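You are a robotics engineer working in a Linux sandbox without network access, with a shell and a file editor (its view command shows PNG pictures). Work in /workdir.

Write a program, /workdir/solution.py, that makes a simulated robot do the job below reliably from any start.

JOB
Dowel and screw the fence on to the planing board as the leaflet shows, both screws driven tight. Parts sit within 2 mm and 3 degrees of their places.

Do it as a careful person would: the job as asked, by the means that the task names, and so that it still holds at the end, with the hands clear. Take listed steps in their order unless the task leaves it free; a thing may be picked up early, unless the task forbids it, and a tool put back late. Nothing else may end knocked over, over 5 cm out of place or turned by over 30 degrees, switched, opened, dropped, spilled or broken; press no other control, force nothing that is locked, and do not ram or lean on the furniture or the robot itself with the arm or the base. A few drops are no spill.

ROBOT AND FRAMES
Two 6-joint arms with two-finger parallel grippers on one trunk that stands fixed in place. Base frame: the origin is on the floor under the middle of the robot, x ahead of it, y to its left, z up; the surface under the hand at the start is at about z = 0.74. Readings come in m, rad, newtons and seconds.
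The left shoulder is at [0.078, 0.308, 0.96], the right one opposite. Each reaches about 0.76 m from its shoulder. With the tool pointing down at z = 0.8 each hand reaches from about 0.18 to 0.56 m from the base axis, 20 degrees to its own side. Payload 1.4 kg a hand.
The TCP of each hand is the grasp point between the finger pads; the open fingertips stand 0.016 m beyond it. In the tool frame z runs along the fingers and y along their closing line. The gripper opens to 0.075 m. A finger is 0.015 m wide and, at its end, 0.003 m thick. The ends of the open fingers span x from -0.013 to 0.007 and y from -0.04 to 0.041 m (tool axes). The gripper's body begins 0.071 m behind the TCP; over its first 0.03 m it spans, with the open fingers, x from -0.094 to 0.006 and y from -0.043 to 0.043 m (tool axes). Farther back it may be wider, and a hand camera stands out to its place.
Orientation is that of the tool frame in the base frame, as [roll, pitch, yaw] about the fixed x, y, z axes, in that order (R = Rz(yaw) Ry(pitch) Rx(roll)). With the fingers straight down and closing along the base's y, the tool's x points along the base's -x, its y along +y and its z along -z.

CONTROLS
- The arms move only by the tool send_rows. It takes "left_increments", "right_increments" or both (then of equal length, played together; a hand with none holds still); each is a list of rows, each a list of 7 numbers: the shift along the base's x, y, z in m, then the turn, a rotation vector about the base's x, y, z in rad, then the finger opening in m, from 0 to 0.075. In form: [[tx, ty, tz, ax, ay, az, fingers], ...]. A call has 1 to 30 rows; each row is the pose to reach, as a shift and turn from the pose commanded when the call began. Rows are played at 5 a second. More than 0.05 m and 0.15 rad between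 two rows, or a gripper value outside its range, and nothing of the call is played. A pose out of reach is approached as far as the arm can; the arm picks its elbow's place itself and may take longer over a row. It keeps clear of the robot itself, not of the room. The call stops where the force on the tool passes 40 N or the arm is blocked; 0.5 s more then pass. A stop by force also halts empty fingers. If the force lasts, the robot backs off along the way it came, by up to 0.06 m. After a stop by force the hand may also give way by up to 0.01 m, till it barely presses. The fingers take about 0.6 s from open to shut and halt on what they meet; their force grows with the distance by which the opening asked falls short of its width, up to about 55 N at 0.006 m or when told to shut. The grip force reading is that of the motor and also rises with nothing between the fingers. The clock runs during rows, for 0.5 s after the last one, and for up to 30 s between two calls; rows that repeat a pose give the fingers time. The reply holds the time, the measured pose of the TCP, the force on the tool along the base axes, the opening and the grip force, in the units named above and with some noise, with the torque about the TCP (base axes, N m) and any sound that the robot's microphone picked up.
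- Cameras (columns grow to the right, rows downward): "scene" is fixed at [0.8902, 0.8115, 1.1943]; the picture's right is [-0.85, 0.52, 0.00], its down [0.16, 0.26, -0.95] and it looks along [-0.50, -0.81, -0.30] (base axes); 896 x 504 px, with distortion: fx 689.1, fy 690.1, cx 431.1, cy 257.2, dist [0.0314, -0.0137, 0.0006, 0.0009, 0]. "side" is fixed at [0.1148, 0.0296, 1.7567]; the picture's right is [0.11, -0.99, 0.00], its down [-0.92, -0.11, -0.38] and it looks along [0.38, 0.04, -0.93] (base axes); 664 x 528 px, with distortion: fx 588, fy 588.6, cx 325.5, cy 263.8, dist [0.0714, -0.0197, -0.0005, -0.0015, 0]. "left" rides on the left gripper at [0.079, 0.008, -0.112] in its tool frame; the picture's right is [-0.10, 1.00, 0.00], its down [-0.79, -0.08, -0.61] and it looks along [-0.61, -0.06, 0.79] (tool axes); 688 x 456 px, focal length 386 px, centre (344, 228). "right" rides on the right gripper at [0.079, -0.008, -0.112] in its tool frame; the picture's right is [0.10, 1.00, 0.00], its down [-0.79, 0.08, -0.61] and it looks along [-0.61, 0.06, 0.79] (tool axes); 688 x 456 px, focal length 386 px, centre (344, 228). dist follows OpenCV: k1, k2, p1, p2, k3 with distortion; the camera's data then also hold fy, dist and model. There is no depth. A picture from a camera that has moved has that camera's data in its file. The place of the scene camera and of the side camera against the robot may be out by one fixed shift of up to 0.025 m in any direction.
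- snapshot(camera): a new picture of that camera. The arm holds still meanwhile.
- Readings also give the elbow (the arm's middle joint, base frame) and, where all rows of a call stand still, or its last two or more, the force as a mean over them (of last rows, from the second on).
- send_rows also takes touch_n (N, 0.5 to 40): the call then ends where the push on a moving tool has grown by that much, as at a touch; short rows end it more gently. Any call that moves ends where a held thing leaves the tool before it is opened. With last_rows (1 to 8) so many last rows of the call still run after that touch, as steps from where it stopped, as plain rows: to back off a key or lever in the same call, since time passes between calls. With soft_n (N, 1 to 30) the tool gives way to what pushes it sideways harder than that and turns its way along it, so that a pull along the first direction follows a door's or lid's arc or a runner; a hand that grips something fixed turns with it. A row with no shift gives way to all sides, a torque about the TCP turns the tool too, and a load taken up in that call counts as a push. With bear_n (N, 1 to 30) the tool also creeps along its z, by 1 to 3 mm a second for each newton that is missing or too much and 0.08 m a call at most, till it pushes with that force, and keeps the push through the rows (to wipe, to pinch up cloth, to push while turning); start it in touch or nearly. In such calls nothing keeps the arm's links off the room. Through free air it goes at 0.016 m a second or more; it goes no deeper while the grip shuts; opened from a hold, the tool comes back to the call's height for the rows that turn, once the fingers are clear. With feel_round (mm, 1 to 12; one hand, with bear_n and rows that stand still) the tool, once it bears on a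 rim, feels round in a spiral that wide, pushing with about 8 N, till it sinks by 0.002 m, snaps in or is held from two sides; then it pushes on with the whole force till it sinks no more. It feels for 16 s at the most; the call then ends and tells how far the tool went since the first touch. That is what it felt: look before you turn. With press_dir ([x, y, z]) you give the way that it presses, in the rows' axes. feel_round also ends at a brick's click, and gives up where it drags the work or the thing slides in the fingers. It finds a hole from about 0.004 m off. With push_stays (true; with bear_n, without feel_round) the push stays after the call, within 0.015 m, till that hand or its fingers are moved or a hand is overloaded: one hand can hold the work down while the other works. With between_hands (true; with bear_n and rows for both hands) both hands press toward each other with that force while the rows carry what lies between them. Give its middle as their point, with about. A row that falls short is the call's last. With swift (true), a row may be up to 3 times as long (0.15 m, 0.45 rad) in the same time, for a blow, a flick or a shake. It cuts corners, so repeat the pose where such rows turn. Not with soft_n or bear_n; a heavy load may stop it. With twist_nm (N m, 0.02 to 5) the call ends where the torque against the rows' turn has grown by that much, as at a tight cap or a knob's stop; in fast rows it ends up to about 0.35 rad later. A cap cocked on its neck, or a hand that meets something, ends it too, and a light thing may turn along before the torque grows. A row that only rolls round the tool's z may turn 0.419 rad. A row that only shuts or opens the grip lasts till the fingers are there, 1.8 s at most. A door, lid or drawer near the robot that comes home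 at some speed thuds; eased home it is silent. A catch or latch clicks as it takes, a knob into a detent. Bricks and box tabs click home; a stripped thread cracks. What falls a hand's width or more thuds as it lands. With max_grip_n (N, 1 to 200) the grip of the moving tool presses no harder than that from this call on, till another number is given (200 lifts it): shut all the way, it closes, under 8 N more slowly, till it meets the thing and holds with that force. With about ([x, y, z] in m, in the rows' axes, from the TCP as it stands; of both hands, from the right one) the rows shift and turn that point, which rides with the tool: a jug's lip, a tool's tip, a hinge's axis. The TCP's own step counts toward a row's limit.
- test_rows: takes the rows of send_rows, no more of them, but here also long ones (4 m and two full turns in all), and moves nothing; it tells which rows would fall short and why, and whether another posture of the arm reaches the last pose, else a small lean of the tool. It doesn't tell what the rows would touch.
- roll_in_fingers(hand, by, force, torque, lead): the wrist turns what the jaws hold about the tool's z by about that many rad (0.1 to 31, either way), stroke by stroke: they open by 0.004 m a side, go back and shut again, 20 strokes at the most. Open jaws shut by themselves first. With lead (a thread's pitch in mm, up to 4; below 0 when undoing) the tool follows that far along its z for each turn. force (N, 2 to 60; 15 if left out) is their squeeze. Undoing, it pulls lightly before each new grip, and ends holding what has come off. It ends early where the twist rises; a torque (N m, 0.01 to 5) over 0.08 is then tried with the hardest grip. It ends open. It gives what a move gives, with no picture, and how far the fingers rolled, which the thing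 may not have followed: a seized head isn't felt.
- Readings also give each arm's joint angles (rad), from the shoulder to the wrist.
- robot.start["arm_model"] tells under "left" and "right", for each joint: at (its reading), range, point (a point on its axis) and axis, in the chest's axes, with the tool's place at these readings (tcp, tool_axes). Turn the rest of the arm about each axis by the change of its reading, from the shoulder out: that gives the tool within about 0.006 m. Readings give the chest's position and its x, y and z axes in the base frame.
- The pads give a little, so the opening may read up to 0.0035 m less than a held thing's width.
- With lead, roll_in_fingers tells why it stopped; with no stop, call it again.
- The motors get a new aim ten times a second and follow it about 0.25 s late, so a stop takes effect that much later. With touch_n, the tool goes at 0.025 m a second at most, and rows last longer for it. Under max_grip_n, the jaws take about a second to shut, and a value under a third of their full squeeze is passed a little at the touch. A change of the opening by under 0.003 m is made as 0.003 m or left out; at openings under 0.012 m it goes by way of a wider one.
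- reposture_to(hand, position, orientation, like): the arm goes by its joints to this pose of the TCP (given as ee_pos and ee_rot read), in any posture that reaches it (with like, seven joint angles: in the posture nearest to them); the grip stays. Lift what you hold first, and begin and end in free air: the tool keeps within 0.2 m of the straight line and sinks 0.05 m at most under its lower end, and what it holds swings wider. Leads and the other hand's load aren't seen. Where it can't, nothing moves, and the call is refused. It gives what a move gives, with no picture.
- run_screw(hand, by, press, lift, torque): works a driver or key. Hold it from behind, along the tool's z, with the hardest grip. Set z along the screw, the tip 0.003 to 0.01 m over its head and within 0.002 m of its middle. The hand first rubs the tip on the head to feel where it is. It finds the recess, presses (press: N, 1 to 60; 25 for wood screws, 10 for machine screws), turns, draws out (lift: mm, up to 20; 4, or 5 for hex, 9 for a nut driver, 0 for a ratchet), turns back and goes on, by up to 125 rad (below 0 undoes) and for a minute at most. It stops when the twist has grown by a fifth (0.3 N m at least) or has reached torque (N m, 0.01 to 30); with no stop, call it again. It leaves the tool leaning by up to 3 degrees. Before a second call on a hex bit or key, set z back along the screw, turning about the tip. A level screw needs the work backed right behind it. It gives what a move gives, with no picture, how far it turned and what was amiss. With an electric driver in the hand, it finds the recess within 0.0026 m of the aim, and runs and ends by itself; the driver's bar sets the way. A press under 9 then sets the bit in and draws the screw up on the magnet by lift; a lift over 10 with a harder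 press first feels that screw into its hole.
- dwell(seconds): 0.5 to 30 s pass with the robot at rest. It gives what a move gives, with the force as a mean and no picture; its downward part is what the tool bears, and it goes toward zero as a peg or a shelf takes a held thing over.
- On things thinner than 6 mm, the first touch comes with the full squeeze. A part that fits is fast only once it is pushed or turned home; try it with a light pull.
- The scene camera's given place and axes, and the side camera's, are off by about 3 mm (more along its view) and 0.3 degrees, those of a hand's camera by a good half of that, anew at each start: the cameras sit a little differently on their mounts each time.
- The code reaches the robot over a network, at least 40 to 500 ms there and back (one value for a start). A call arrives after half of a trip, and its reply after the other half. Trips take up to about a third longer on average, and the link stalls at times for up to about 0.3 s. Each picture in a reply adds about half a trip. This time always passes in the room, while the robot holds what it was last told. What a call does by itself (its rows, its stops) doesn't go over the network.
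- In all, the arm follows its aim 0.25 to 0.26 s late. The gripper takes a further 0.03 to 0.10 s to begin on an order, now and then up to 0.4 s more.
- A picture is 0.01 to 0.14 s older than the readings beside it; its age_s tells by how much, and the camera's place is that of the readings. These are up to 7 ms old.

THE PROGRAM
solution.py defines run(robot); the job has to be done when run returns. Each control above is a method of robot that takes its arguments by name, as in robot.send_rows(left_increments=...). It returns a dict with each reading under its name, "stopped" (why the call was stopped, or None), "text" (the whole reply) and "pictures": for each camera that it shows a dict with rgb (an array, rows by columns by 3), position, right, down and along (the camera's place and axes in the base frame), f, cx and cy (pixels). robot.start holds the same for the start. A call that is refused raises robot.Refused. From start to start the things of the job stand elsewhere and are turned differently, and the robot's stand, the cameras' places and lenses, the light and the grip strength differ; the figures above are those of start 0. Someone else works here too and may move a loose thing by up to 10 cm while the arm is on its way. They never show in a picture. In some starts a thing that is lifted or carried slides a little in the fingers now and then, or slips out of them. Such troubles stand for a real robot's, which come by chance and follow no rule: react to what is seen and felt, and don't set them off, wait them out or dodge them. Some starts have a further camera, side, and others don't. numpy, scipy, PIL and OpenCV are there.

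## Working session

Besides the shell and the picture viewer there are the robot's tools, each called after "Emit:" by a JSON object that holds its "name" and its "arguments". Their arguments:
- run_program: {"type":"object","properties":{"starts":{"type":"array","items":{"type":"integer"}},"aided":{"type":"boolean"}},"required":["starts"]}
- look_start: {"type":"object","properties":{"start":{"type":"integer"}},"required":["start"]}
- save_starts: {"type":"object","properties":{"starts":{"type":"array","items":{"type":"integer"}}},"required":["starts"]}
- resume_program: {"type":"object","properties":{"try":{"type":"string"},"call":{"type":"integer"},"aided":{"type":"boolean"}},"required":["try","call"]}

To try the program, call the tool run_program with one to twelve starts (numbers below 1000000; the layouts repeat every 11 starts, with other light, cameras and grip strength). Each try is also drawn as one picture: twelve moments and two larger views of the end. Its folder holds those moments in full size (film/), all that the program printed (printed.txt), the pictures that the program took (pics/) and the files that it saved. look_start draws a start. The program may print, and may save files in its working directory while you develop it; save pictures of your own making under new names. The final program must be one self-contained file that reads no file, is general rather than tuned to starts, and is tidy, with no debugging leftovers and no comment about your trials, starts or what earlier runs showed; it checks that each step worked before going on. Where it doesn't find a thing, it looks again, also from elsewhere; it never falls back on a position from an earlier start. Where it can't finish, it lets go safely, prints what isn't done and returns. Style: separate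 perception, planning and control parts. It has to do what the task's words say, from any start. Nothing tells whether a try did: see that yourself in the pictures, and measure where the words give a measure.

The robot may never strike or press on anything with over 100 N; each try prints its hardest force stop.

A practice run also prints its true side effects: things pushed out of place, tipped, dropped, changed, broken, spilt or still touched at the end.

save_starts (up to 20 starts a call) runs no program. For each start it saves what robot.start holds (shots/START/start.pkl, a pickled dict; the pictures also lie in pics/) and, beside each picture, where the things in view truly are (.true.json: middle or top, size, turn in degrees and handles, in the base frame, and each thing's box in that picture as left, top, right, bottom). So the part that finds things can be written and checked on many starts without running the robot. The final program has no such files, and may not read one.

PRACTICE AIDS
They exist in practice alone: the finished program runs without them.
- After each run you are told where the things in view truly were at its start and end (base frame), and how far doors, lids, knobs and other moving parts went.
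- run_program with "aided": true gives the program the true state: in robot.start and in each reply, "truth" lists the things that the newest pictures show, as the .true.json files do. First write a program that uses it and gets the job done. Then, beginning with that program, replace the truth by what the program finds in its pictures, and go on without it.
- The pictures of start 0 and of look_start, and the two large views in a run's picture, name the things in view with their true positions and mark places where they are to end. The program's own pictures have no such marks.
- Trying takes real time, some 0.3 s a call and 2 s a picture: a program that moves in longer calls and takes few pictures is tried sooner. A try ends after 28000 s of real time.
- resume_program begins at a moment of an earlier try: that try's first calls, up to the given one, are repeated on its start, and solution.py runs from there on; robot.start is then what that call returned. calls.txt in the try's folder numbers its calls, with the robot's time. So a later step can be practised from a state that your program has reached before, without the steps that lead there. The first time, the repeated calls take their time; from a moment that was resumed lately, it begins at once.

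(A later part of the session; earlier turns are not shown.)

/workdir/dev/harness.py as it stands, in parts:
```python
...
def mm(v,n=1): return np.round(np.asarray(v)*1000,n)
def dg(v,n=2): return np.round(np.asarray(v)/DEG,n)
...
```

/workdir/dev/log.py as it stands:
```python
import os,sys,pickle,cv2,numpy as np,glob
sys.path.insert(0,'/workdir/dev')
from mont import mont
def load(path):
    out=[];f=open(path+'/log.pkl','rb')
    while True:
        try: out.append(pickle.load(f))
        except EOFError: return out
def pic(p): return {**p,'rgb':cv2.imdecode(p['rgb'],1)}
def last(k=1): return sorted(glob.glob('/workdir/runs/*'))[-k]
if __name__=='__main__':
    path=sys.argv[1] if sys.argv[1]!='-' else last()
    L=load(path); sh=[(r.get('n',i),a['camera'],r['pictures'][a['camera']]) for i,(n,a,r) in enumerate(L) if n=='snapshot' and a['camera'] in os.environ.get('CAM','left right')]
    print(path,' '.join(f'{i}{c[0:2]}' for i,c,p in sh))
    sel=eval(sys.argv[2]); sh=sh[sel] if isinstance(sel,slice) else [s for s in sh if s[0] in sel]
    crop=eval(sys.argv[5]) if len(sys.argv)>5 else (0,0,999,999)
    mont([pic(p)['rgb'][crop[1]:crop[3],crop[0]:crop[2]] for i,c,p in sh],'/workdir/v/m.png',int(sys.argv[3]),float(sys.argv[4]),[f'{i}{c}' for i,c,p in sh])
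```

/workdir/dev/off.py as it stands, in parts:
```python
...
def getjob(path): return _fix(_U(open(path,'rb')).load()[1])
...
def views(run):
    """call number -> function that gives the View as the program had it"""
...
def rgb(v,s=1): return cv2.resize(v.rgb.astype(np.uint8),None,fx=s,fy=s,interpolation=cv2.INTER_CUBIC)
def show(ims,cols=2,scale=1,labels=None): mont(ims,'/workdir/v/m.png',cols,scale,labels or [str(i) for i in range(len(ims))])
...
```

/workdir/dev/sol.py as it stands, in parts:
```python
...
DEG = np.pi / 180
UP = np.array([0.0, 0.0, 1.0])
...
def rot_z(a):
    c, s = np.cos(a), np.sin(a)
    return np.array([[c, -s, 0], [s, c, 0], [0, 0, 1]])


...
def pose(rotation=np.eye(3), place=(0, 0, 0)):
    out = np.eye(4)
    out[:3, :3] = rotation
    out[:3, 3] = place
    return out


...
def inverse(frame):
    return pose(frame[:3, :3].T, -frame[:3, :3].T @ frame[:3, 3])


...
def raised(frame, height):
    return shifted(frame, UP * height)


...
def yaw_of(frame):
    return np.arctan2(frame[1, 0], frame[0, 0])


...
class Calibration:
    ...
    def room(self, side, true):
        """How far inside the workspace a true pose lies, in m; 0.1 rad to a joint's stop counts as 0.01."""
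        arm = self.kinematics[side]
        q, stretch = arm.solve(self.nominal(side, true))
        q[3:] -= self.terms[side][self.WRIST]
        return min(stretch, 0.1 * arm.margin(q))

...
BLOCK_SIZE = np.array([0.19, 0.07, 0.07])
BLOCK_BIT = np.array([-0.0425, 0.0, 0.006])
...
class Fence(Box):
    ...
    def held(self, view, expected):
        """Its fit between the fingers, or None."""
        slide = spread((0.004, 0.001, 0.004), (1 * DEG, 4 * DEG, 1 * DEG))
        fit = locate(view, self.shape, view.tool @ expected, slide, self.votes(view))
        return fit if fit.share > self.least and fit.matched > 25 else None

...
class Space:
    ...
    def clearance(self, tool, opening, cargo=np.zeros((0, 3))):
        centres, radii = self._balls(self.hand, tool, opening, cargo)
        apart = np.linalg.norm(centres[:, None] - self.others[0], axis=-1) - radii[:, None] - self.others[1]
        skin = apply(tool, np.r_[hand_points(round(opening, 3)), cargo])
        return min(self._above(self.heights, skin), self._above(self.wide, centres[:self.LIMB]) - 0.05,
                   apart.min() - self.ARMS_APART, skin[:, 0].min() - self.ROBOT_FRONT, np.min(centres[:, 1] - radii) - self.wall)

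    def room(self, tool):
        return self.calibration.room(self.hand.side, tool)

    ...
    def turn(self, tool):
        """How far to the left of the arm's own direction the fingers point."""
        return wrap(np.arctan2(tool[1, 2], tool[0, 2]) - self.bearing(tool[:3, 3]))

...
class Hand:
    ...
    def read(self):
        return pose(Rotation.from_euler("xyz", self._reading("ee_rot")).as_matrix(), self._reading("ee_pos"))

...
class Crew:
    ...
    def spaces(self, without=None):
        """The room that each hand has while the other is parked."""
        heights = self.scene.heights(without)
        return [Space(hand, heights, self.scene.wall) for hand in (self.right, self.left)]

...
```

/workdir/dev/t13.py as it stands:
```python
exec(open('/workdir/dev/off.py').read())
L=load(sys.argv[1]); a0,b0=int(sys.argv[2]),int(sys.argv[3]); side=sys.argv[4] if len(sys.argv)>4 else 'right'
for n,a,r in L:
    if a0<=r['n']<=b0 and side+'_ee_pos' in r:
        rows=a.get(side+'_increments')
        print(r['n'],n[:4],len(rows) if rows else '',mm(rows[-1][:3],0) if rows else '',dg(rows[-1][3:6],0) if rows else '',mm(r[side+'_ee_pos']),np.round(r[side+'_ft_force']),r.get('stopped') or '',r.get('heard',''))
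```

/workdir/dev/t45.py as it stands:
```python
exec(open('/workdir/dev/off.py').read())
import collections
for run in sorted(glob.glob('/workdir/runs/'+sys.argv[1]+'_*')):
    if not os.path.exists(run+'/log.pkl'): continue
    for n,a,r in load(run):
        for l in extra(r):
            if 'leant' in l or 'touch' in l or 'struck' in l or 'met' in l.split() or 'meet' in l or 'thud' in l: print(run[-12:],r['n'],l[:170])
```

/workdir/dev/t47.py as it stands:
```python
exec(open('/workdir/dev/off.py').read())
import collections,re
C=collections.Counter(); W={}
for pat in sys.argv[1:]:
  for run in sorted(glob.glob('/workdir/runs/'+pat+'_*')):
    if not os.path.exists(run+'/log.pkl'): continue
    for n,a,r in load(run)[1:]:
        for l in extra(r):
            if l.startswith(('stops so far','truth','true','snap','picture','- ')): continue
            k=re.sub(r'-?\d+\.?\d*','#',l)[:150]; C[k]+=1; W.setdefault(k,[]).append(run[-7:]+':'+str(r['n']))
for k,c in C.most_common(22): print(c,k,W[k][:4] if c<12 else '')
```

Emit:
{"name": "run_program", "arguments": {"starts": [143,144,145,146,147,148,149,150,151,152,230]}}

```text
start 143: the program ran to its end; ended at 830 s after 603 calls; force stops 4, the hardest at 43 N; side effects: none; picture: runs/077_start143/film.png
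truly, at the start (base frame, m): rebated birch bed middle [0.449, -0.182, 0.752], turned 95.0 degrees; walnut fence middle [0.638, 0.02, 0.751], turned -179.0 degrees; wooden dowel middle [0.609, -0.084, 0.744], turned 139.0 degrees; wooden dowel middle [0.605, 0.083, 0.744], turned 42.0 degrees; wood screw middle [0.443, 0.083, 0.763], turned 11.0 degrees; wood screw middle [0.473, 0.088, 0.763], turned 11.0 degrees; walnut peg middle [0.405, 0.321, 0.765], turned 90.0 degrees; walnut peg middle [0.405, 0.289, 0.765], turned 90.0 degrees; walnut peg middle [0.405, 0.257, 0.765], turned 90.0 degrees; peg block middle [0.405, 0.273, 0.751], turned -90.0 degrees; walnut peg middle [0.405, 0.225, 0.765], turned 90.0 degrees; electric cross screwdriver middle [0.567, -0.371, 0.899], turned 0.0 degrees; tenoned rail middle [0.585, 0.297, 0.756], turned -91.0 degrees; way bar (green end pushed in: it drives in; red: o middle [0.567, -0.376, 0.848], slid to 0.005 (shut -0.005, open 0.005); screw stand middle [0.429, 0.079, 0.756], turned 11.0 degrees; slotted stile middle [0.525, 0.16, 0.756], turned 1.0 degrees
truly, at the end (base frame, m): rebated birch bed middle [0.448, -0.182, 0.752], turned 95.0 degrees; walnut fence middle [0.481, -0.265, 0.775], turned -175.0 degrees; wooden dowel middle [0.533, -0.26, 0.763], turned 117.0 degrees; wooden dowel middle [0.428, -0.269, 0.763], turned 103.0 degrees; wood screw middle [0.461, -0.266, 0.768], turned 48.0 degrees; wood screw middle [0.501, -0.263, 0.768], turned 146.0 degrees; walnut peg middle [0.405, 0.321, 0.765], turned 90.0 degrees; walnut peg middle [0.405, 0.289, 0.765], turned 90.0 degrees; walnut peg middle [0.405, 0.257, 0.765], turned 90.0 degrees; electric cross screwdriver middle [0.566, -0.37, 0.899], turned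 0.0 degrees; peg block middle [0.405, 0.273, 0.751], turned -90.0 degrees; walnut peg middle [0.405, 0.225, 0.765], turned 90.0 degrees; way bar (green end pushed in: it drives in; red: o middle [0.566, -0.375, 0.848], slid to 0.005 (shut -0.005, open 0.005); electric cross screwdriver shaft middle [0.567, -0.371, 0.795], turned to -4968.1 degrees (shut 0.0, open 360.0); cross screwdriver middle [0.651, -0.37, 0.841], turned 0.0 degrees; tenoned rail middle [0.585, 0.297, 0.756], turned -91.0 degrees
truly, parts that move: way bar (green end pushed in: it drives in; red: o slides from -5 (shut) to 5 (open) mm: 5 at the start, 5 to 5 on the way, 5 at the end; electric cross screwdriver shaft turns from 0 (shut) to 360 (open) degrees: 0 at the start, -4968.1 to 0.1 on the way, -4968.1 at the end
The fence is dowelled and screwed on.

start 144: the program ran to its end; ended at 1060 s after 626 calls; force stops 6, the hardest at 43 N; side effects: none; picture: runs/077_start144/film.png
truly, at the start (base frame, m): rebated birch bed middle [0.47, -0.165, 0.752], turned 90.0 degrees; walnut fence middle [0.652, 0.048, 0.751], turned 56.0 degrees; wooden dowel middle [0.593, -0.059, 0.744], turned -145.0 degrees; wooden dowel middle [0.509, -0.008, 0.744], turned 62.0 degrees; wood screw middle [0.503, 0.072, 0.763], turned -13.0 degrees; wood screw middle [0.532, 0.065, 0.763], turned -13.0 degrees; walnut peg middle [0.405, 0.321, 0.765], turned 90.0 degrees; walnut peg middle [0.405, 0.289, 0.765], turned 90.0 degrees; walnut peg middle [0.405, 0.257, 0.765], turned 90.0 degrees; peg block middle [0.405, 0.273, 0.751], turned -90.0 degrees; electric cross screwdriver middle [0.567, -0.371, 0.899], turned 0.0 degrees; walnut peg middle [0.405, 0.225, 0.765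], turned 90.0 degrees; way bar (green end pushed in: it drives in; red: o middle [0.567, -0.376, 0.848], slid to 0.005 (shut -0.005, open 0.005); electric cross screwdriver shaft middle [0.567, -0.37, 0.795], turned to 0.0 degrees (shut 0.0, open 360.0); screw stand middle [0.488, 0.075, 0.756], turned -13.0 degrees; cross screwdriver middle [0.651, -0.37, 0.841], turned 0.0 degrees
truly, at the end (base frame, m): rebated birch bed middle [0.47, -0.162, 0.752], turned 89.0 degrees; walnut fence middle [0.493, -0.248, 0.775], turned -1.0 degrees; wooden dowel middle [0.546, -0.249, 0.763], turned 57.0 degrees; wooden dowel middle [0.44, -0.247, 0.764], turned 151.0 degrees; wood screw middle [0.473, -0.247, 0.768], turned -95.0 degrees; wood screw middle [0.513, -0.248, 0.768], turned -139.0 degrees; walnut peg middle [0.405, 0.321, 0.765], turned 90.0 degrees; walnut peg middle [0.405, 0.289, 0.765], turned 90.0 degrees; walnut peg middle [0.405, 0.257, 0.765], turned 90.0 degrees; electric cross screwdriver middle [0.567, -0.368, 0.899], turned 0.0 degrees; peg block middle [0.405, 0.273, 0.751], turned -90.0 degrees; walnut peg middle [0.405, 0.225, 0.765], turned 90.0 degrees; way bar (green end pushed in: it drives in; red: o middle [0.567, -0.374, 0.849], slid to 0.005 (shut -0.005, open 0.005); electric cross screwdriver shaft middle [0.567, -0.37, 0.795], turned to -5478.4 degrees (shut 0.0, open 360.0); cross screwdriver middle [0.651, -0.37, 0.841], turned 0.0 degrees; tenoned rail middle [0.585, 0.297, 0.756], turned -91.0 degrees
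truly, parts that move: way bar (green end pushed in: it drives in; red: o slides from -5 (shut) to 5 (open) mm: 5 at the start, 5 to 5 on the way, 5 at the end; electric cross screwdriver shaft turns from 0 (shut) to 360 (open) degrees: 0 at the start, -5478.9 to 0.1 on the way, -5478.4 at the end
Trouble: the right arm's move was cut short (stopped in row 4 (right hand): the held thing left the tool; the commanded pose is now the measured one).
The fence is dowelled and screwed on.

start 145: the program ran to its end; ended at 1415 s after 764 calls; force stops 3, the hardest at 45 N; side effects: none; picture: runs/077_start145/film.png
truly, at the start (base frame, m): rebated birch bed middle [0.498, -0.112, 0.752], turned 92.0 degrees; walnut fence middle [0.658, -0.045, 0.751], turned -97.0 degrees; wooden dowel middle [0.386, 0.113, 0.744], turned -49.0 degrees; wooden dowel middle [0.625, 0.141, 0.744], turned 142.0 degrees; wood screw middle [0.504, 0.104, 0.763], turned 8.0 degrees; wood screw middle [0.533, 0.108, 0.763], turned 8.0 degrees; walnut peg middle [0.455, 0.371, 0.765], turned 90.0 degrees; walnut peg middle [0.455, 0.339, 0.765], turned 90.0 degrees; walnut peg middle [0.455, 0.307, 0.765], turned 90.0 degrees; peg block middle [0.455, 0.323, 0.751], turned -90.0 degrees; walnut peg middle [0.455, 0.275, 0.765], turned 90.0 degrees; electric cross screwdriver middle [0.617, -0.321, 0.899], turned 0.0 degrees; screw stand middle [0.489, 0.102, 0.756], turned 8.0 degrees; way bar (green end pushed in: it drives in; red: o middle [0.617, -0.326, 0.848], slid to 0.005 (shut -0.005, open 0.005); electric cross screwdriver shaft middle [0.617, -0.32, 0.795], turned to 0.0 degrees (shut 0.0, open 360.0); tool block middle [0.66, -0.32, 0.775],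 turned 0.0 degrees
truly, at the end (base frame, m): rebated birch bed middle [0.497, -0.109, 0.752], turned 92.0 degrees; walnut fence middle [0.525, -0.193, 0.775], turned -178.0 degrees; wooden dowel middle [0.472, -0.195, 0.763], turned 149.0 degrees; wooden dowel middle [0.578, -0.191, 0.763], turned 154.0 degrees; wood screw middle [0.505, -0.194, 0.768], turned -6.0 degrees; wood screw middle [0.545, -0.193, 0.768], turned 66.0 degrees; walnut peg middle [0.455, 0.371, 0.765], turned 90.0 degrees; walnut peg middle [0.455, 0.339, 0.765], turned 90.0 degrees; walnut peg middle [0.455, 0.307, 0.765], turned 90.0 degrees; peg block middle [0.455, 0.323, 0.751], turned -90.0 degrees; walnut peg middle [0.455, 0.275, 0.765], turned 90.0 degrees; electric cross screwdriver middle [0.616, -0.321, 0.899], turned 15.0 degrees; way bar (green end pushed in: it drives in; red: o middle [0.618, -0.326, 0.848], slid to 0.005 (shut -0.005, open 0.005); electric cross screwdriver shaft middle [0.617, -0.321, 0.795], turned to -5553.3 degrees (shut 0.0, open 360.0); slotted stile middle [0.575, 0.21, 0.756], turned 1.0 degrees; screw stand middle [0.486, 0.099, 0.756], turned 6.0 degrees
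truly, parts that move: way bar (green end pushed in: it drives in; red: o slides from -5 (shut) to 5 (open) mm: 5 at the start, 5 to 5 on the way, 5 at the end; electric cross screwdriver shaft turns from 0 (shut) to 360 (open) degrees: 0 at the start, -5553.3 to 0 on the way, -5553.3 at the end
The fence is dowelled and screwed on.

start 146: the program ran to its end; ended at 1064 s after 703 calls; force stops 5, the hardest at 43 N; side effects: none; picture: runs/077_start146/film.png
truly, at the start (base frame, m): rebated birch bed middle [0.495, -0.13, 0.752], turned 88.0 degrees; walnut fence middle [0.678, 0.076, 0.751], turned -175.0 degrees; wooden dowel middle [0.681, -0.075, 0.744], turned 74.0 degrees; wooden dowel middle [0.544, 0.108, 0.744], turned -156.0 degrees; wood screw middle [0.465, 0.071, 0.763], turned 10.0 degrees; wood screw middle [0.494, 0.076, 0.763], turned 10.0 degrees; walnut peg middle [0.455, 0.321, 0.765], turned 90.0 degrees; walnut peg middle [0.455, 0.289, 0.765], turned 90.0 degrees; walnut peg middle [0.455, 0.257, 0.765], turned 90.0 degrees; peg block middle [0.455, 0.273, 0.751], turned -90.0 degrees; screw stand middle [0.45, 0.068, 0.756], turned 10.0 degrees; walnut peg middle [0.455, 0.225, 0.765], turned 90.0 degrees; electric cross screwdriver middle [0.617, -0.371, 0.899], turned 0.0 degrees; way bar (green end pushed in: it drives in; red: o middle [0.617, -0.376, 0.848], slid to 0.005 (shut -0.005, open 0.005)
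truly, at the end (base frame, m): rebated birch bed middle [0.496, -0.13, 0.752], turned 87.0 degrees; walnut fence middle [0.517, -0.216, 0.775], turned 177.0 degrees; wooden dowel middle [0.57, -0.218, 0.763], turned 140.0 degrees; wooden dowel middle [0.464, -0.213, 0.763], turned 155.0 degrees; wood screw middle [0.497, -0.215, 0.768], turned -32.0 degrees; wood screw middle [0.537, -0.217, 0.768], turned -35.0 degrees; walnut peg middle [0.455, 0.321, 0.765], turned 90.0 degrees; walnut peg middle [0.455, 0.289, 0.765], turned 90.0 degrees; walnut peg middle [0.455, 0.257, 0.765], turned 90.0 degrees; peg block middle [0.455, 0.273, 0.751], turned -90.0 degrees; walnut peg middle [0.455, 0.225, 0.765], turned 90.0 degrees; electric cross screwdriver middle [0.615, -0.368, 0.899], turned 1.0 degrees; way bar (green end pushed in: it drives in; red: o middle [0.616, -0.374, 0.849], slid to 0.005 (shut -0.005, open 0.005); electric cross screwdriver shaft middle [0.617, -0.37, 0.795], turned to -5245.1 degrees (shut 0.0, open 360.0); tenoned rail middle [0.635, 0.297, 0.756], turned -91.0 degrees; screw stand middle [0.447, 0.066, 0.756], turned 9.0 degrees
truly, parts that move: way bar (green end pushed in: it drives in; red: o slides from -5 (shut) to 5 (open) mm: 5 at the start, 5 to 5 on the way, 5 at the end; electric cross screwdriver shaft turns from 0 (shut) to 360 (open) degrees: 0 at the start, -5245.2 to 0.8 on the way, -5245.1 at the end
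Trouble: the right arm's move was cut short (stopped in row 1 (right hand): the held thing left the tool; the commanded pose is now the measured one).
Trouble: the left arm's move was cut short (stopped in row 5 (left hand): the held thing left the tool; the commanded pose is now the measured one).
The fence is dowelled and screwed on.

start 147: the program ran to its end; ended at 885 s after 589 calls; force stops 5, the hardest at 45 N; side effects: none; picture: runs/077_start147/film.png
truly, at the start (base frame, m): rebated birch bed middle [0.466, -0.182, 0.752], turned 94.0 degrees; walnut fence middle [0.623, 0.063, 0.751], turned -22.0 degrees; wooden dowel middle [0.333, -0.022, 0.744], turned -166.0 degrees; wooden dowel middle [0.66, -0.018, 0.744], turned 33.0 degrees; wood screw middle [0.446, 0.055, 0.763], turned -27.0 degrees; wood screw middle [0.473, 0.042, 0.763], turned -27.0 degrees; walnut peg middle [0.405, 0.321, 0.765], turned 90.0 degrees; walnut peg middle [0.405, 0.289, 0.765], turned 90.0 degrees; walnut peg middle [0.405, 0.257, 0.765], turned 90.0 degrees; peg block middle [0.405, 0.273, 0.751], turned -90.0 degrees; electric cross screwdriver middle [0.567, -0.371, 0.899], turned 0.0 degrees; walnut peg middle [0.405, 0.225, 0.765], turned 90.0 degrees; electric cross screwdriver shaft middle [0.567, -0.37, 0.795], turned to 0.0 degrees (shut 0.0, open 360.0); cross screwdriver middle [0.651, -0.37, 0.841], turned 0.0 degrees; tool block middle [0.61, -0.37, 0.775], turned 0.0 degrees; screw stand middle [0.432, 0.062, 0.756], turned -27.0 degrees
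truly, at the end (base frame, m): rebated birch bed middle [0.464, -0.178, 0.752], turned 94.0 degrees; walnut fence middle [0.495, -0.261, 0.775], turned 4.0 degrees; wooden dowel middle [0.442, -0.265, 0.763], turned 107.0 degrees; wooden dowel middle [0.548, -0.257, 0.763], turned 50.0 degrees; wood screw middle [0.475, -0.262, 0.768], turned -68.0 degrees; wood screw middle [0.515, -0.259, 0.768], turned -89.0 degrees; walnut peg middle [0.405, 0.321, 0.765], turned 90.0 degrees; walnut peg middle [0.405, 0.289, 0.765], turned 90.0 degrees; electric cross screwdriver middle [0.565, -0.371, 0.899], turned 0.0 degrees; walnut peg middle [0.405, 0.257, 0.765], turned 90.0 degrees; peg block middle [0.405, 0.273, 0.751], turned -90.0 degrees; walnut peg middle [0.405, 0.225, 0.765], turned 90.0 degrees; way bar (green end pushed in: it drives in; red: o middle [0.566, -0.376, 0.848], slid to 0.005 (shut -0.005, open 0.005); electric cross screwdriver shaft middle [0.567, -0.37, 0.795], turned to -5203.4 degrees (shut 0.0, open 360.0); cross screwdriver middle [0.651, -0.37, 0.841], turned 0.0 degrees; tenoned rail middle [0.585, 0.297, 0.756], turned -91.0 degrees
truly, parts that move: electric cross screwdriver shaft turns from 0 (shut) to 360 (open) degrees: 0 at the start, -5203.6 to 0.3 on the way, -5203.4 at the end; way bar (green end pushed in: it drives in; red: o slides from -5 (shut) to 5 (open) mm: 5 at the start, 5 to 5 on the way, 5 at the end
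The fence is dowelled and screwed on.

start 148: the program ran to its end; ended at 836 s after 598 calls; force stops 6, the hardest at 42 N; side effects: none; picture: runs/077_start148/film.png
truly, at the start (base frame, m): rebated birch bed middle [0.433, -0.188, 0.752], turned 91.0 degrees; walnut fence middle [0.661, 0.059, 0.751], turned -10.0 degrees; wooden dowel middle [0.575, -0.013, 0.744], turned 151.0 degrees; wooden dowel middle [0.646, 0.117, 0.744], turned 131.0 degrees; wood screw middle [0.483, 0.035, 0.763], turned 3.0 degrees; wood screw middle [0.513, 0.036, 0.763], turned 3.0 degrees; walnut peg middle [0.405, 0.321, 0.765], turned 90.0 degrees; walnut peg middle [0.405, 0.289, 0.765], turned 90.0 degrees; walnut peg middle [0.405, 0.257, 0.765], turned 90.0 degrees; peg block middle [0.405, 0.273, 0.751], turned -90.0 degrees; electric cross screwdriver middle [0.567, -0.371, 0.899], turned 0.0 degrees; walnut peg middle [0.405, 0.225, 0.765], turned 90.0 degrees; way bar (green end pushed in: it drives in; red: o middle [0.567, -0.376, 0.848], slid to 0.005 (shut -0.005, open 0.005); electric cross screwdriver shaft middle [0.567, -0.37, 0.795], turned to 0.0 degrees (shut 0.0, open 360.0); screw stand middle [0.468, 0.033, 0.756], turned 3.0 degrees; cross screwdriver middle [0.651, -0.37, 0.841], turned 0.0 degrees
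truly, at the end (base frame, m): rebated birch bed middle [0.433, -0.186, 0.752], turned 92.0 degrees; walnut fence middle [0.46, -0.271, 0.775], turned 2.0 degrees; wooden dowel middle [0.408, -0.272, 0.764], turned -96.0 degrees; wooden dowel middle [0.513, -0.269, 0.763], turned 69.0 degrees; wood screw middle [0.441, -0.271, 0.768], turned -17.0 degrees; wood screw middle [0.481, -0.27, 0.768], turned -30.0 degrees; walnut peg middle [0.405, 0.321, 0.765], turned 90.0 degrees; walnut peg middle [0.405, 0.289, 0.765], turned 90.0 degrees; electric cross screwdriver middle [0.566, -0.368, 0.899], turned 1.0 degrees; walnut peg middle [0.405, 0.257, 0.765], turned 90.0 degrees; peg block middle [0.405, 0.273, 0.751], turned -90.0 degrees; walnut peg middle [0.405, 0.225, 0.765], turned 90.0 degrees; way bar (green end pushed in: it drives in; red: o middle [0.566, -0.374, 0.849], slid to 0.005 (shut -0.005, open 0.005); electric cross screwdriver shaft middle [0.567, -0.369, 0.795], turned to -5291.2 degrees (shut 0.0, open 360.0); cross screwdriver middle [0.651, -0.37, 0.841], turned 0.0 degrees; tool block middle [0.61, -0.37, 0.775], turned 0.0 degrees
truly, parts that move: way bar (green end pushed in: it drives in; red: o slides from -5 (shut) to 5 (open) mm: 5 at the start, 5 to 5 on the way, 5 at the end; electric cross screwdriver shaft turns from 0 (shut) to 360 (open) degrees: 0 at the start, -5291.2 to 0 on the way, -5291.2 at the end
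The fence is dowelled and screwed on.

start 149: the program ran to its end; ended at 957 s after 660 calls; force stops 5, the hardest at 43 N; side effects: none; picture: runs/077_start149/film.png
truly, at the start (base frame, m): rebated birch bed middle [0.45, 0.013, 0.752], turned 84.0 degrees; walnut fence middle [0.648, 0.022, 0.751], turned -89.0 degrees; wooden dowel middle [0.591, 0.223, 0.744], turned 53.0 degrees; wooden dowel middle [0.599, 0.06, 0.744], turned -106.0 degrees; wood screw middle [0.457, 0.198, 0.763], turned 5.0 degrees; wood screw middle [0.487, 0.2, 0.763], turned 5.0 degrees; screw stand middle [0.442, 0.196, 0.756], turned 5.0 degrees; walnut peg middle [0.405, 0.375, 0.765], turned 90.0 degrees; walnut peg middle [0.405, 0.407, 0.765], turned 90.0 degrees; electric cross screwdriver middle [0.567, -0.221, 0.899], turned 0.0 degrees; peg block middle [0.405, 0.423, 0.751], turned -90.0 degrees; walnut peg middle [0.405, 0.439, 0.765], turned 90.0 degrees; way bar (green end pushed in: it drives in; red: o middle [0.567, -0.225, 0.848], slid to 0.005 (shut -0.005, open 0.005); slotted stile middle [0.525, 0.31, 0.756], turned 1.0 degrees; walnut peg middle [0.405, 0.471, 0.765], turned 90.0 degrees; electric cross screwdriver shaft middle [0.567, -0.22, 0.795], turned to 0.0 degrees (shut 0.0, open 360.0)
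truly, at the end (base frame, m): rebated birch bed middle [0.464, -0.011, 0.752], turned 84.0 degrees; walnut fence middle [0.48, -0.098, 0.775], turned -6.0 degrees; wooden dowel middle [0.427, -0.093, 0.763], turned 150.0 degrees; wooden dowel middle [0.533, -0.104, 0.763], turned 151.0 degrees; wood screw middle [0.46, -0.096, 0.768], turned 156.0 degrees; wood screw middle [0.5, -0.1, 0.768], turned 145.0 degrees; walnut peg middle [0.405, 0.375, 0.765], turned 90.0 degrees; walnut peg middle [0.405, 0.407, 0.765], turned 90.0 degrees; peg block middle [0.405, 0.423, 0.751], turned -90.0 degrees; electric cross screwdriver middle [0.569, -0.222, 0.899], turned 0.0 degrees; screw stand middle [0.439, 0.195, 0.756], turned 5.0 degrees; slotted stile middle [0.525, 0.31, 0.756], turned 1.0 degrees; way bar (green end pushed in: it drives in; red: o middle [0.568, -0.226, 0.848], slid to 0.005 (shut -0.005, open 0.005); electric cross screwdriver shaft middle [0.567, -0.22, 0.795], turned to -5299.6 degrees (shut 0.0, open 360.0); tenoned rail middle [0.585, 0.378, 0.756], turned -89.0 degrees; tenoned rail middle [0.585, 0.447, 0.756], turned -91.0 degrees
truly, parts that move: way bar (green end pushed in: it drives in; red: o slides from -5 (shut) to 5 (open) mm: 5 at the start, 5 to 5 on the way, 5 at the end; electric cross screwdriver shaft turns from 0 (shut) to 360 (open) degrees: 0 at the start, -5299.6 to 0.1 on the way, -5299.6 at the end
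The fence is dowelled and screwed on.

start 150: the program ran to its end; ended at 1000 s after 596 calls; force stops 4, the hardest at 46 N; side effects: none; picture: runs/077_start150/film.png
truly, at the start (base frame, m): rebated birch bed middle [0.49, -0.086, 0.752], turned 94.0 degrees; walnut fence middle [0.657, 0.101, 0.751], turned 6.0 degrees; wooden dowel middle [0.501, 0.151, 0.744], turned 77.0 degrees; wooden dowel middle [0.645, -0.072, 0.744], turned 63.0 degrees; wood screw middle [0.501, 0.085, 0.763], turned 2.0 degrees; wood screw middle [0.531, 0.086, 0.763], turned 2.0 degrees; walnut peg middle [0.455, 0.275, 0.765], turned 90.0 degrees; walnut peg middle [0.455, 0.307, 0.765], turned 90.0 degrees; screw stand middle [0.486, 0.084, 0.756], turned 2.0 degrees; walnut peg middle [0.455, 0.339, 0.765], turned 90.0 degrees; peg block middle [0.455, 0.323, 0.751], turned -90.0 degrees; walnut peg middle [0.455, 0.371, 0.765], turned 90.0 degrees; slotted stile middle [0.575, 0.21, 0.756], turned 1.0 degrees; tenoned rail middle [0.635, 0.278, 0.756], turned -89.0 degrees; electric cross screwdriver middle [0.617, -0.321, 0.899], turned 0.0 degrees; way bar (green end pushed in: it drives in; red: o middle [0.617, -0.326, 0.848], slid to 0.005 (shut -0.005, open 0.005)
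truly, at the end (base frame, m): rebated birch bed middle [0.49, -0.085, 0.752], turned 93.0 degrees; walnut fence middle [0.52, -0.168, 0.775], turned 3.0 degrees; wooden dowel middle [0.467, -0.171, 0.764], turned 112.0 degrees; wooden dowel middle [0.573, -0.165, 0.763], turned 147.0 degrees; wood screw middle [0.5, -0.169, 0.768], turned -91.0 degrees; wood screw middle [0.54, -0.167, 0.768], turned -98.0 degrees; walnut peg middle [0.455, 0.307, 0.765], turned 90.0 degrees; peg block middle [0.455, 0.323, 0.751], turned -90.0 degrees; walnut peg middle [0.455, 0.275, 0.765], turned 90.0 degrees; electric cross screwdriver middle [0.619, -0.321, 0.899], turned 1.0 degrees; way bar (green end pushed in: it drives in; red: o middle [0.618, -0.326, 0.848], slid to 0.005 (shut -0.005, open 0.005); electric cross screwdriver shaft middle [0.617, -0.32, 0.795], turned to -5402.2 degrees (shut 0.0, open 360.0); slotted stile middle [0.575, 0.21, 0.756], turned 1.0 degrees; tenoned rail middle [0.635, 0.347, 0.756], turned -91.0 degrees; tenoned rail middle [0.635, 0.278, 0.756], turned -89.0 degrees; tool block middle [0.66, -0.32, 0.775], turned 0.0 degrees
truly, parts that move: way bar (green end pushed in: it drives in; red: o slides from -5 (shut) to 5 (open) mm: 5 at the start, 5 to 5 on the way, 5 at the end; electric cross screwdriver shaft turns from 0 (shut) to 360 (open) degrees: 0 at the start, -5402.7 to 0.1 on the way, -5402.2 at the end
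The fence is dowelled and screwed on.

start 151: the program ran to its end; ended at 1028 s after 667 calls; force stops 7, the hardest at 50 N; side effects: none; picture: runs/077_start151/film.png
truly, at the start (base frame, m): rebated birch bed middle [0.46, -0.131, 0.752], turned 89.0 degrees; walnut fence middle [0.635, 0.087, 0.751], turned 180.0 degrees; wooden dowel middle [0.496, 0.128, 0.744], turned 168.0 degrees; wooden dowel middle [0.673, 0.026, 0.744], turned -153.0 degrees; wood screw middle [0.473, 0.036, 0.763], turned 2.0 degrees; wood screw middle [0.503, 0.037, 0.763], turned 2.0 degrees; walnut peg middle [0.405, 0.275, 0.765], turned 90.0 degrees; screw stand middle [0.458, 0.035, 0.756], turned 2.0 degrees; walnut peg middle [0.405, 0.307, 0.765], turned 90.0 degrees; peg block middle [0.405, 0.323, 0.751], turned -90.0 degrees; walnut peg middle [0.405, 0.339, 0.765], turned 90.0 degrees; slotted stile middle [0.525, 0.21, 0.756], turned 1.0 degrees; walnut peg middle [0.405, 0.371, 0.765], turned 90.0 degrees; electric cross screwdriver middle [0.567, -0.321, 0.899], turned 0.0 degrees; way bar (green end pushed in: it drives in; red: o middle [0.567, -0.326, 0.848], slid to 0.005 (shut -0.005, open 0.005); tenoned rail middle [0.585, 0.278, 0.756], turned -89.0 degrees
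truly, at the end (base frame, m): rebated birch bed middle [0.459, -0.13, 0.752], turned 89.0 degrees; walnut fence middle [0.482, -0.215, 0.775], turned 179.0 degrees; wooden dowel middle [0.429, -0.214, 0.763], turned 113.0 degrees; wooden dowel middle [0.535, -0.216, 0.763], turned 134.0 degrees; wood screw middle [0.462, -0.215, 0.768], turned 125.0 degrees; wood screw middle [0.502, -0.216, 0.768], turned 36.0 degrees; walnut peg middle [0.405, 0.371, 0.765], turned 90.0 degrees; walnut peg middle [0.405, 0.339, 0.765], turned 90.0 degrees; walnut peg middle [0.405, 0.307, 0.765], turned 90.0 degrees; peg block middle [0.405, 0.323, 0.751], turned -90.0 degrees; walnut peg middle [0.405, 0.275, 0.765], turned 90.0 degrees; electric cross screwdriver middle [0.566, -0.32, 0.899], turned 1.0 degrees; way bar (green end pushed in: it drives in; red: o middle [0.566, -0.325, 0.848], slid to 0.005 (shut -0.005, open 0.005); electric cross screwdriver shaft middle [0.567, -0.32, 0.795], turned to -5387.5 degrees (shut 0.0, open 360.0); slotted stile middle [0.525, 0.21, 0.756], turned 1.0 degrees; tenoned rail middle [0.585, 0.347, 0.756], turned -91.0 degrees
truly, parts that move: way bar (green end pushed in: it drives in; red: o slides from -5 (shut) to 5 (open) mm: 5 at the start, 5 to 5 on the way, 5 at the end; electric cross screwdriver shaft turns from 0 (shut) to 360 (open) degrees: 0 at the start, -5387.8 to 0 on the way, -5387.5 at the end
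The fence is dowelled and screwed on.

start 152: the program ran to its end; ended at 879 s after 627 calls; force stops 5, the hardest at 43 N; side effects: none; picture: runs/077_start152/film.png
truly, at the start (base frame, m): rebated birch bed middle [0.443, -0.069, 0.752], turned 85.0 degrees; walnut fence middle [0.773, 0.116, 0.751], turned -38.0 degrees; wooden dowel middle [0.624, -0.034, 0.744], turned 15.0 degrees; wooden dowel middle [0.558, 0.175, 0.744], turned -10.0 degrees; wood screw middle [0.481, 0.126, 0.763], turned 9.0 degrees; wood screw middle [0.511, 0.131, 0.763], turned 9.0 degrees; walnut peg middle [0.405, 0.421, 0.765], turned 90.0 degrees; walnut peg middle [0.405, 0.389, 0.765], turned 90.0 degrees; walnut peg middle [0.405, 0.357, 0.765], turned 90.0 degrees; peg block middle [0.405, 0.373, 0.751], turned -90.0 degrees; walnut peg middle [0.405, 0.325, 0.765], turned 90.0 degrees; electric cross screwdriver middle [0.567, -0.271, 0.899], turned 0.0 degrees; way bar (green end pushed in: it drives in; red: o middle [0.567, -0.275, 0.848], slid to 0.005 (shut -0.005, open 0.005); electric cross screwdriver shaft middle [0.567, -0.27, 0.795], turned to 0.0 degrees (shut 0.0, open 360.0); screw stand middle [0.466, 0.124, 0.756], turned 9.0 degrees; tool block middle [0.61, -0.27, 0.775], turned 0.0 degrees
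truly, at the end (base frame, m): rebated birch bed middle [0.441, -0.067, 0.752], turned 85.0 degrees; walnut fence middle [0.459, -0.154, 0.775], turned -5.0 degrees; wooden dowel middle [0.512, -0.159, 0.763], turned 143.0 degrees; wooden dowel middle [0.406, -0.15, 0.763], turned 130.0 degrees; wood screw middle [0.439, -0.153, 0.768], turned -2.0 degrees; wood screw middle [0.479, -0.156, 0.768], turned -30.0 degrees; walnut peg middle [0.405, 0.389, 0.765], turned 90.0 degrees; walnut peg middle [0.405, 0.357, 0.765], turned 90.0 degrees; walnut peg middle [0.405, 0.421, 0.765], turned 90.0 degrees; walnut peg middle [0.405, 0.325, 0.765], turned 90.0 degrees; peg block middle [0.405, 0.373, 0.751], turned -90.0 degrees; electric cross screwdriver middle [0.57, -0.267, 0.899], turned 1.0 degrees; way bar (green end pushed in: it drives in; red: o middle [0.569, -0.273, 0.849], slid to 0.005 (shut -0.005, open 0.005); slotted stile middle [0.525, 0.26, 0.756], turned 1.0 degrees; electric cross screwdriver shaft middle [0.568, -0.269, 0.795], turned to -5249.3 degrees (shut 0.0, open 360.0); tenoned rail middle [0.585, 0.397, 0.756], turned -91.0 degrees
truly, parts that move: way bar (green end pushed in: it drives in; red: o slides from -5 (shut) to 5 (open) mm: 5 at the start, 5 to 5 on the way, 5 at the end; electric cross screwdriver shaft turns from 0 (shut) to 360 (open) degrees: 0 at the start, -5249.8 to 0 on the way, -5249.3 at the end
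The fence is dowelled and screwed on.

start 230: the program ran to its end; ended at 970 s after 636 calls; force stops 5, the hardest at 47 N; side effects: none; picture: runs/077_start230/film.png
truly, at the start (base frame, m): rebated birch bed middle [0.461, -0.191, 0.752], turned 79.0 degrees; walnut fence middle [0.579, 0.031, 0.751], turned 169.0 degrees; wooden dowel middle [0.607, -0.219, 0.744], turned -20.0 degrees; wooden dowel middle [0.719, -0.066, 0.744], turned 171.0 degrees; wood screw middle [0.441, 0.018, 0.763], turned 1.0 degrees; wood screw middle [0.471, 0.019, 0.763], turned 1.0 degrees; walnut peg middle [0.405, 0.271, 0.765], turned 90.0 degrees; walnut peg middle [0.405, 0.239, 0.765], turned 90.0 degrees; walnut peg middle [0.405, 0.207, 0.765], turned 90.0 degrees; peg block middle [0.405, 0.223, 0.751], turned -90.0 degrees; walnut peg middle [0.405, 0.175, 0.765], turned 90.0 degrees; electric cross screwdriver middle [0.567, -0.421, 0.899], turned 0.0 degrees; way bar (green end pushed in: it drives in; red: o middle [0.567, -0.426, 0.848], slid to 0.005 (shut -0.005, open 0.005); electric cross screwdriver shaft middle [0.567, -0.42, 0.795], turned to 0.0 degrees (shut 0.0, open 360.0); tenoned rail middle [0.585, 0.247, 0.756], turned -91.0 degrees; slotted stile middle [0.63, 0.455, 0.756], turned -90.0 degrees
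truly, at the end (base frame, m): rebated birch bed middle [0.461, -0.189, 0.752], turned 79.0 degrees; walnut fence middle [0.469, -0.277, 0.775], turned 169.0 degrees; wooden dowel middle [0.417, -0.267, 0.764], turned 86.0 degrees; wooden dowel middle [0.521, -0.288, 0.763], turned -84.0 degrees; wood screw middle [0.45, -0.273, 0.768], turned 28.0 degrees; wood screw middle [0.489, -0.281, 0.768], turned -77.0 degrees; walnut peg middle [0.405, 0.271, 0.765], turned 90.0 degrees; electric cross screwdriver middle [0.57, -0.419, 0.899], turned 2.0 degrees; walnut peg middle [0.405, 0.239, 0.765], turned 90.0 degrees; way bar (green end pushed in: it drives in; red: o middle [0.569, -0.425, 0.849], slid to 0.005 (shut -0.005, open 0.005); walnut peg middle [0.405, 0.207, 0.765], turned 90.0 degrees; peg block middle [0.405, 0.223, 0.751], turned -90.0 degrees; walnut peg middle [0.405, 0.175, 0.765], turned 90.0 degrees; electric cross screwdriver shaft middle [0.568, -0.42, 0.795], turned to -5192.6 degrees (shut 0.0, open 360.0); cross screwdriver middle [0.651, -0.42, 0.841], turned 0.0 degrees; tool block middle [0.61, -0.42, 0.775], turned 0.0 degrees
truly, parts that move: way bar (green end pushed in: it drives in; red: o slides from -5 (shut) to 5 (open) mm: 5 at the start, 5 to 5 on the way, 5 at the end; electric cross screwdriver shaft turns from 0 (shut) to 360 (open) degrees: 0 at the start, -5193 to 0.3 on the way, -5192.6 at the end
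The fence is dowelled and screwed on.
```

```bash
cd /workdir; python3 dev/t45.py 077 | cut -c1-200 | tail -20; python3 dev/t47.py 077 | cut -c1-220; grep -a -e TROUBLE -e "held up" -e "short lift" -e nudged runs/077_*/notes.txt | cut -c10-200
```

```text
864 taken 
55 stopped in row # (right hand): the force on the tool passed its limit at # N (the readings are from after the stop); the commanded pose is now the mea 
22 heard: click 
15 stopped in row # (right hand): the arm was blocked (hand on something outside); the commanded pose is now the measured one 
2 stopped in row # (right hand): the held thing left the tool; the commanded pose is now the measured one ['tart144:209', 'tart146:205']
1 stopped in row # (left hand): the held thing left the tool; the commanded pose is now the measured one ['tart146:334']
start144/notes.txt:209 TROUBLE the right arm's move was cut short (stopped in row 4 (right hand): the held thing left the tool; the commanded pose is now the measured one) play:1817 < ease:19
start144/notes.txt:291 short lift 35.0 -8.2 [ 0.02  0.   -0.    0.05  0.02  0.06]
start145/notes.txt:357 nudged [14.2 -2.7] 83.23 45.23 57.94
start145/notes.txt:371 nudged [-3.1  1. ] 57.94 19.94 40.41
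start145/notes.txt:380 short lift 35.0 -9.3 [ 0.02 -0.1   0.19 -0.13 -0.04  0.01]
start145/notes.txt:737 short lift 40.0 -8.6 [-0.13  0.77  0.46 -0.76  0.13  0.06]
start146/notes.txt:205 TROUBLE the right arm's move was cut short (stopped in row 1 (right hand): the held thing left the tool; the commanded pose is now the measured one) play:1817 < ease:19
start146/notes.txt:334 TROUBLE the left arm's move was cut short (stopped in row 5 (left hand): the held thing left the tool; the commanded pose is now the measured one) play:1817 < line:1866
start146/notes.txt:355 short lift 35.0 -12.2 [ 0.03  0.08 -0.12 -0.09 -0.06  0.02]
start148/notes.txt:269 short lift 35.0 -11.1 [ 0.01  0.03 -0.04 -0.11  0.09  0.01]
start149/notes.txt:309 nudged [-1.6  4.8] -88.98 -50.98 -74.66
start149/notes.txt:318 short lift 35.0 -10.1 [ 0.03 -0.05  0.05 -0.07 -0.13 -0.01]
start151/notes.txt:148 short lift 8.0 -8.7 [ 0.03  0.11 -0.23  0.24  0.09 -0.08]
start151/notes.txt:290 short lift 35.0 -8.2 [-0.04 -0.52  1.32 -0.95 -0.18  0.04]
start152/notes.txt:296 nudged [-2.7 -1.1] -38.7 -12.7 -27.18
start152/notes.txt:303 short lift 35.0 -9.8 [-0.01 -1.1   1.72 -1.03 -0.08  0.01]
```

```bash
cd /workdir; W=150 dev/n runs/077_start145 | grep -v -e " bed [0-9]" | awk '/CHECKPOINT thefence/{f=1} f' | grep -v -e shaft -e outlook | head -70; for r in runs/077_*; do echo $r $(grep -a -c " peck " $r/notes.txt) pecks, $(grep -a -c " sink " $r/notes.txt) sinks, $(grep -a -c " aim " $r/notes.txt) aims, $(grep -a -c " home " $r/notes.txt) homes; done
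```

```text
480 CHECKPOINT thefence
480 clock 911.5
502 aim [-1.1 0.4]
524 screw on bit 0.73
528 in hand [5.2 0.1 -4.5] [-0.2 -0.1 145.4]
532 screw on bit 0.74
534 screw on bit 0.7
534 aim [-2.5 -0.1]
544 sink -2.6 [1.7 0.6 -1.3]
557 sink -3.6 [3.3 0.8 -1.3]
562 sink 3.0 [2.3 0 3.2]
567 screw on bit 0.75
569 screw on bit 0.69
569 aim [-2.2 0.3]
608 heard click
612 driven 1 1.5 [0.6 -0.9 -1.8 -1.9 -1.2 -0.2 0]
614 CHECKPOINT screw1
614 clock 1154.4
624 aim [-3.2 -1.7]
641 aim [-0 -0.9]
656 screw on bit 0.74
660 in hand [2.1 0.3 -2.8] [0 0.2 147.1]
664 screw on bit 0.69
666 screw on bit 0.72
666 aim [-4.2 0.5]
675 sink -6.2 [2.1 0.6 -3]
686 sink -5.7 [2.3 0.5 -2.9]
731 heard click
735 driven 1 0.4 [-0.6 -0.9 -1.7 -1.6 -0.9 -0.4 -0.1]
737 short lift 40.0 -8.6 [-0.13 0.77 0.46 -0.76 0.13 0.06]
738 CHECKPOINT screw2
738 clock 1370.7
741 in hand [6.7 0.3 -4.4] [1.1 0.2 145.5]
runs/077_start143 7 pecks, 0 sinks, 4 aims, 18 homes
runs/077_start144 7 pecks, 0 sinks, 4 aims, 17 homes
runs/077_start145 7 pecks, 5 sinks, 6 aims, 23 homes
runs/077_start146 5 pecks, 0 sinks, 4 aims, 20 homes
runs/077_start147 6 pecks, 1 sinks, 4 aims, 16 homes
runs/077_start148 9 pecks, 0 sinks, 4 aims, 17 homes
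runs/077_start149 6 pecks, 0 sinks, 4 aims, 18 homes
runs/077_start150 6 pecks, 0 sinks, 4 aims, 15 homes
runs/077_start151 7 pecks, 2 sinks, 4 aims, 20 homes
runs/077_start152 7 pecks, 0 sinks, 4 aims, 16 homes
runs/077_start230 8 pecks, 1 sinks, 4 aims, 20 homes
```

```bash
cd /workdir; cat > dev/t65.py <<'E'
exec(open('/workdir/dev/off.py').read())
for run in ('077_start145','077_start146','075_start99','077_start230'):
    job=getjob(f'/workdir/runs/{run}/screw2.pkl'); crew=job.crew; S=job.S; held=crew.right.held; sp=crew.spaces()[0]
    foot=S.holster[:3,3]; p=foot+UP*(BLOCK_SIZE[2]-BLOCK_BIT[2]+.012)
    print(run,mm(held[:3,3]),dg(yaw_of(S.holster)))
    for yaw in range(-20,21,10):
        t=pose(rot_z(yaw*DEG),p)@inverse(held)
        print('  ',yaw,dg(sp.turn(t),0),mm(sp.room(t)),mm(sp.room(raised(t,.025))),mm(sp.room(raised(t,.05))),mm(sp.clearance(t,.042)),mm(sp.clearance(raised(t,.05),.042)))
E
python3 dev/t65.py; python3 dev/t13.py runs/077_start145 738 764 | cut -c1-150
```

```text
077_start145 [135.4   0.2  80.9] -0.15
   -20 -18.0 106.3 94.8 82.1 156.5 206.5
   -10 -8.0 113.4 101.8 89.0 156.5 206.5
   0 2.0 115.0 103.3 90.5 156.5 206.5
   10 12.0 111.1 99.5 86.7 156.5 205.3
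   20 22.0 101.7 90.2 77.6 156.5 183.3
077_start146 [135.4  -0.6  83.5] 0.23
   -20 -14.0 105.0 93.2 80.3 156.7 200.8
   -10 -4.0 109.9 98.0 85.0 156.7 194.2
   0 6.0 109.3 97.4 84.4 156.7 187.4
   10 16.0 103.3 91.5 78.6 156.7 176.1
   20 26.0 91.9 80.2 67.4 154.1 154.1
075_start99 [139.    0.  107.2] 0.58
   -20 -13.0 112.4 98.3 83.1 173.4 197.4
   -10 -3.0 116.4 102.2 87.0 173.4 192.6
   0 7.0 115.6 101.4 86.1 173.4 187.5
   10 17.0 109.9 95.8 80.7 173.4 178.6
   20 27.0 99.5 85.5 70.6 159.4 159.4
077_start230 [134.2  -0.1  85.4] -0.82
   -20 -5.0 123.8 131.4 123.8 133.6 133.6
   -10 5.0 123.8 131.3 123.9 126.8 126.8
   0 15.0 122.2 122.3 118.6 119.8 119.8
   10 25.0 104.3 104.3 104.3 105.5 105.5
   20 35.0 87.7 87.8 87.8 82.6 82.5
738 send 2 [-3.  4.  8.] [-0. -1.  1.] [ 549.7 -184.9  979.1] [ 1. -0. -4.]  
740 send 16 [  81. -143.   33.] [  2.  -1. -76.] [ 622.7 -319.6 1004.9] [ 2.  0. -3.]  
742 send 4 [  0.  -4. -26.] [-0.  3.  1.] [ 621.1 -322.9  983.8] [ 0.  0. -3.]  
744 send 2 [-1.  0. -8.] [ 1.  0. -0.] [ 620.8 -323.4  976.5] [ 4. -0. -2.]  
745 send 1 [0. 1. 1.] [-1.  0.  1.] [ 619.8 -323.1  974.4] [-2.  0. -3.]  
746 send 1 [1. 1. 5.] [ 1. -1. -1.] [ 621.5 -322.8  977.2] [ 4. -1. -4.]  
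747 send 2 [-2.  0. -8.] [-0.  1.  0.] [ 620.4 -323.1  974.8] [ 1. -0. -1.]  
748 send 2 [ 2. -1.  8.] [-1. -1. -0.] [ 620.8 -323.8  976.4] [-1.  0. -4.]  
750 send 6 [ -0.   2. -15.] [0. 1. 1.] [ 621.2 -321.7  970.1] [ 0.  0. -2.]  
751 send 1 [-3. -0. -5.] [ 0.  1. -0.] [ 619.6 -321.8  967.7] [ 0.  0. -2.]  
752 send 2 [ -7.   0. -12.] [0. 2. 0.] [ 619.6 -322.1  965.2] [ 0.  0. -4.]  
753 send 2 [ -3.  -0. -11.] [ 0.  2. -0.] [ 619.7 -323.1  964.1] [ 2. -0. -2.]  
754 send 1 [ 1. -1. -0.] [ 0. -0. -0.] [ 620.3 -323.4  961.7] [ 0.  1. -0.]  
755 send 4 [13. -1. 28.] [-0. -5.  0.] [ 621.5 -323.2  964.2] [ 5.  0. -2.]  
756 send 4 [  1.   1. -22.] [-0.  0.  0.] [ 621.8 -321.5  947.2] [-0.  0. -3.]  
757 send 3 [  1.   2. -19.] [ 1.  0. -0.] [ 622.2 -320.4  928.6] [ 4. -1. -2.]  
758 send 3 [  0.  -0. -17.] [-0. -0.  0.] [ 622.1 -320.1  912. ] [-1. -1. -1.]  
759 send 2 [ 0. -4. -7.] [-0. -0.  0.] [ 621.6 -322.2  904.7] [ 0.  0. -2.]  
760 send 5 [-18.   2. -31.] [ 0.  6. -0.] [ 621.3 -321.8  902.8] [1. 1. 2.]  
761 send 2 [0. 0. 0.] [0. 0. 0.] [ 620.6 -321.4  902.3] [1. 0. 0.]  
762 send 4 [0. 0. 0.] [0. 0. 0.] [ 620.2 -322.1  902. ] [0. 1. 1.]  
763 send 8 [-68.  -4.   6.] [-0. -1.  0.] [ 550.  -326.6  899.9] [ 1.  0. -0.]  
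764 send 12 [-254.  -57.   85.] [-0. 50. -2.] [ 296.6 -381.7  987. ] [-1.  1. -3.]  
```

```bash
cd /workdir; ls runs/077_start145/film runs/077_start145/pics | tail -8; cat > dev/t66.py <<'E'
exec(open('/workdir/dev/off.py').read())
run='/workdir/runs/077_start145'
V=views(run); ns=[n for n in sorted(V) if n>=484]; ns=[n for n in ns if V[n]().side=='right']; print(ns)
sel=[ns[1],ns[2],ns[-4],ns[-1]]
ims=[rgb(V[n]())[60:456,150:540] for n in sel]
f=sorted(glob.glob(run+'/film/*')); print(f[-3:])
show(ims,4,1,[str(n) for n in sel])
for n,a,r in load(run)[-8:]: print(r['n'],r.get('right_grip_width'),r.get('right_ee_pos'),r.get('right_ee_rot'))
E
python3 dev/t66.py
```

```text
800_right.json
800_right.png
802_right.json
802_right.png
804_right.json
804_right.png
810_right.json
810_right.png
[484, 488, 494, 496, 498, 511, 523, 525, 528, 530, 539, 551, 561, 565, 571, 612, 615, 617, 620, 627, 634, 637, 643, 655, 657, 660, 662, 668, 678, 690, 735, 739, 741, 743, 749]
['/workdir/runs/077_start145/film/09_986s.png', '/workdir/runs/077_start145/film/10_1212s.png', '/workdir/runs/077_start145/film/11_1415s.png']
757 0.0417 [0.6222, -0.3204, 0.9286] [-3.093, 0.984, -3.06]
758 0.0417 [0.6221, -0.3201, 0.912] [-3.091, 0.984, -3.06]
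759 0.0417 [0.6216, -0.3222, 0.9047] [-3.085, 0.99, -3.051]
760 0.0417 [0.6213, -0.3218, 0.9028] [-3.091, 0.984, -3.056]
761 0.048 [0.6206, -0.3214, 0.9023] [-3.089, 0.981, -3.051]
762 0.075 [0.6202, -0.3221, 0.902] [-3.089, 0.981, -3.051]
763 0.075 [0.55, -0.3266, 0.8999] [-3.089, 0.979, -3.056]
764 0.075 [0.2966, -0.3817, 0.987] [3.135, 0.113, -3.112]
```

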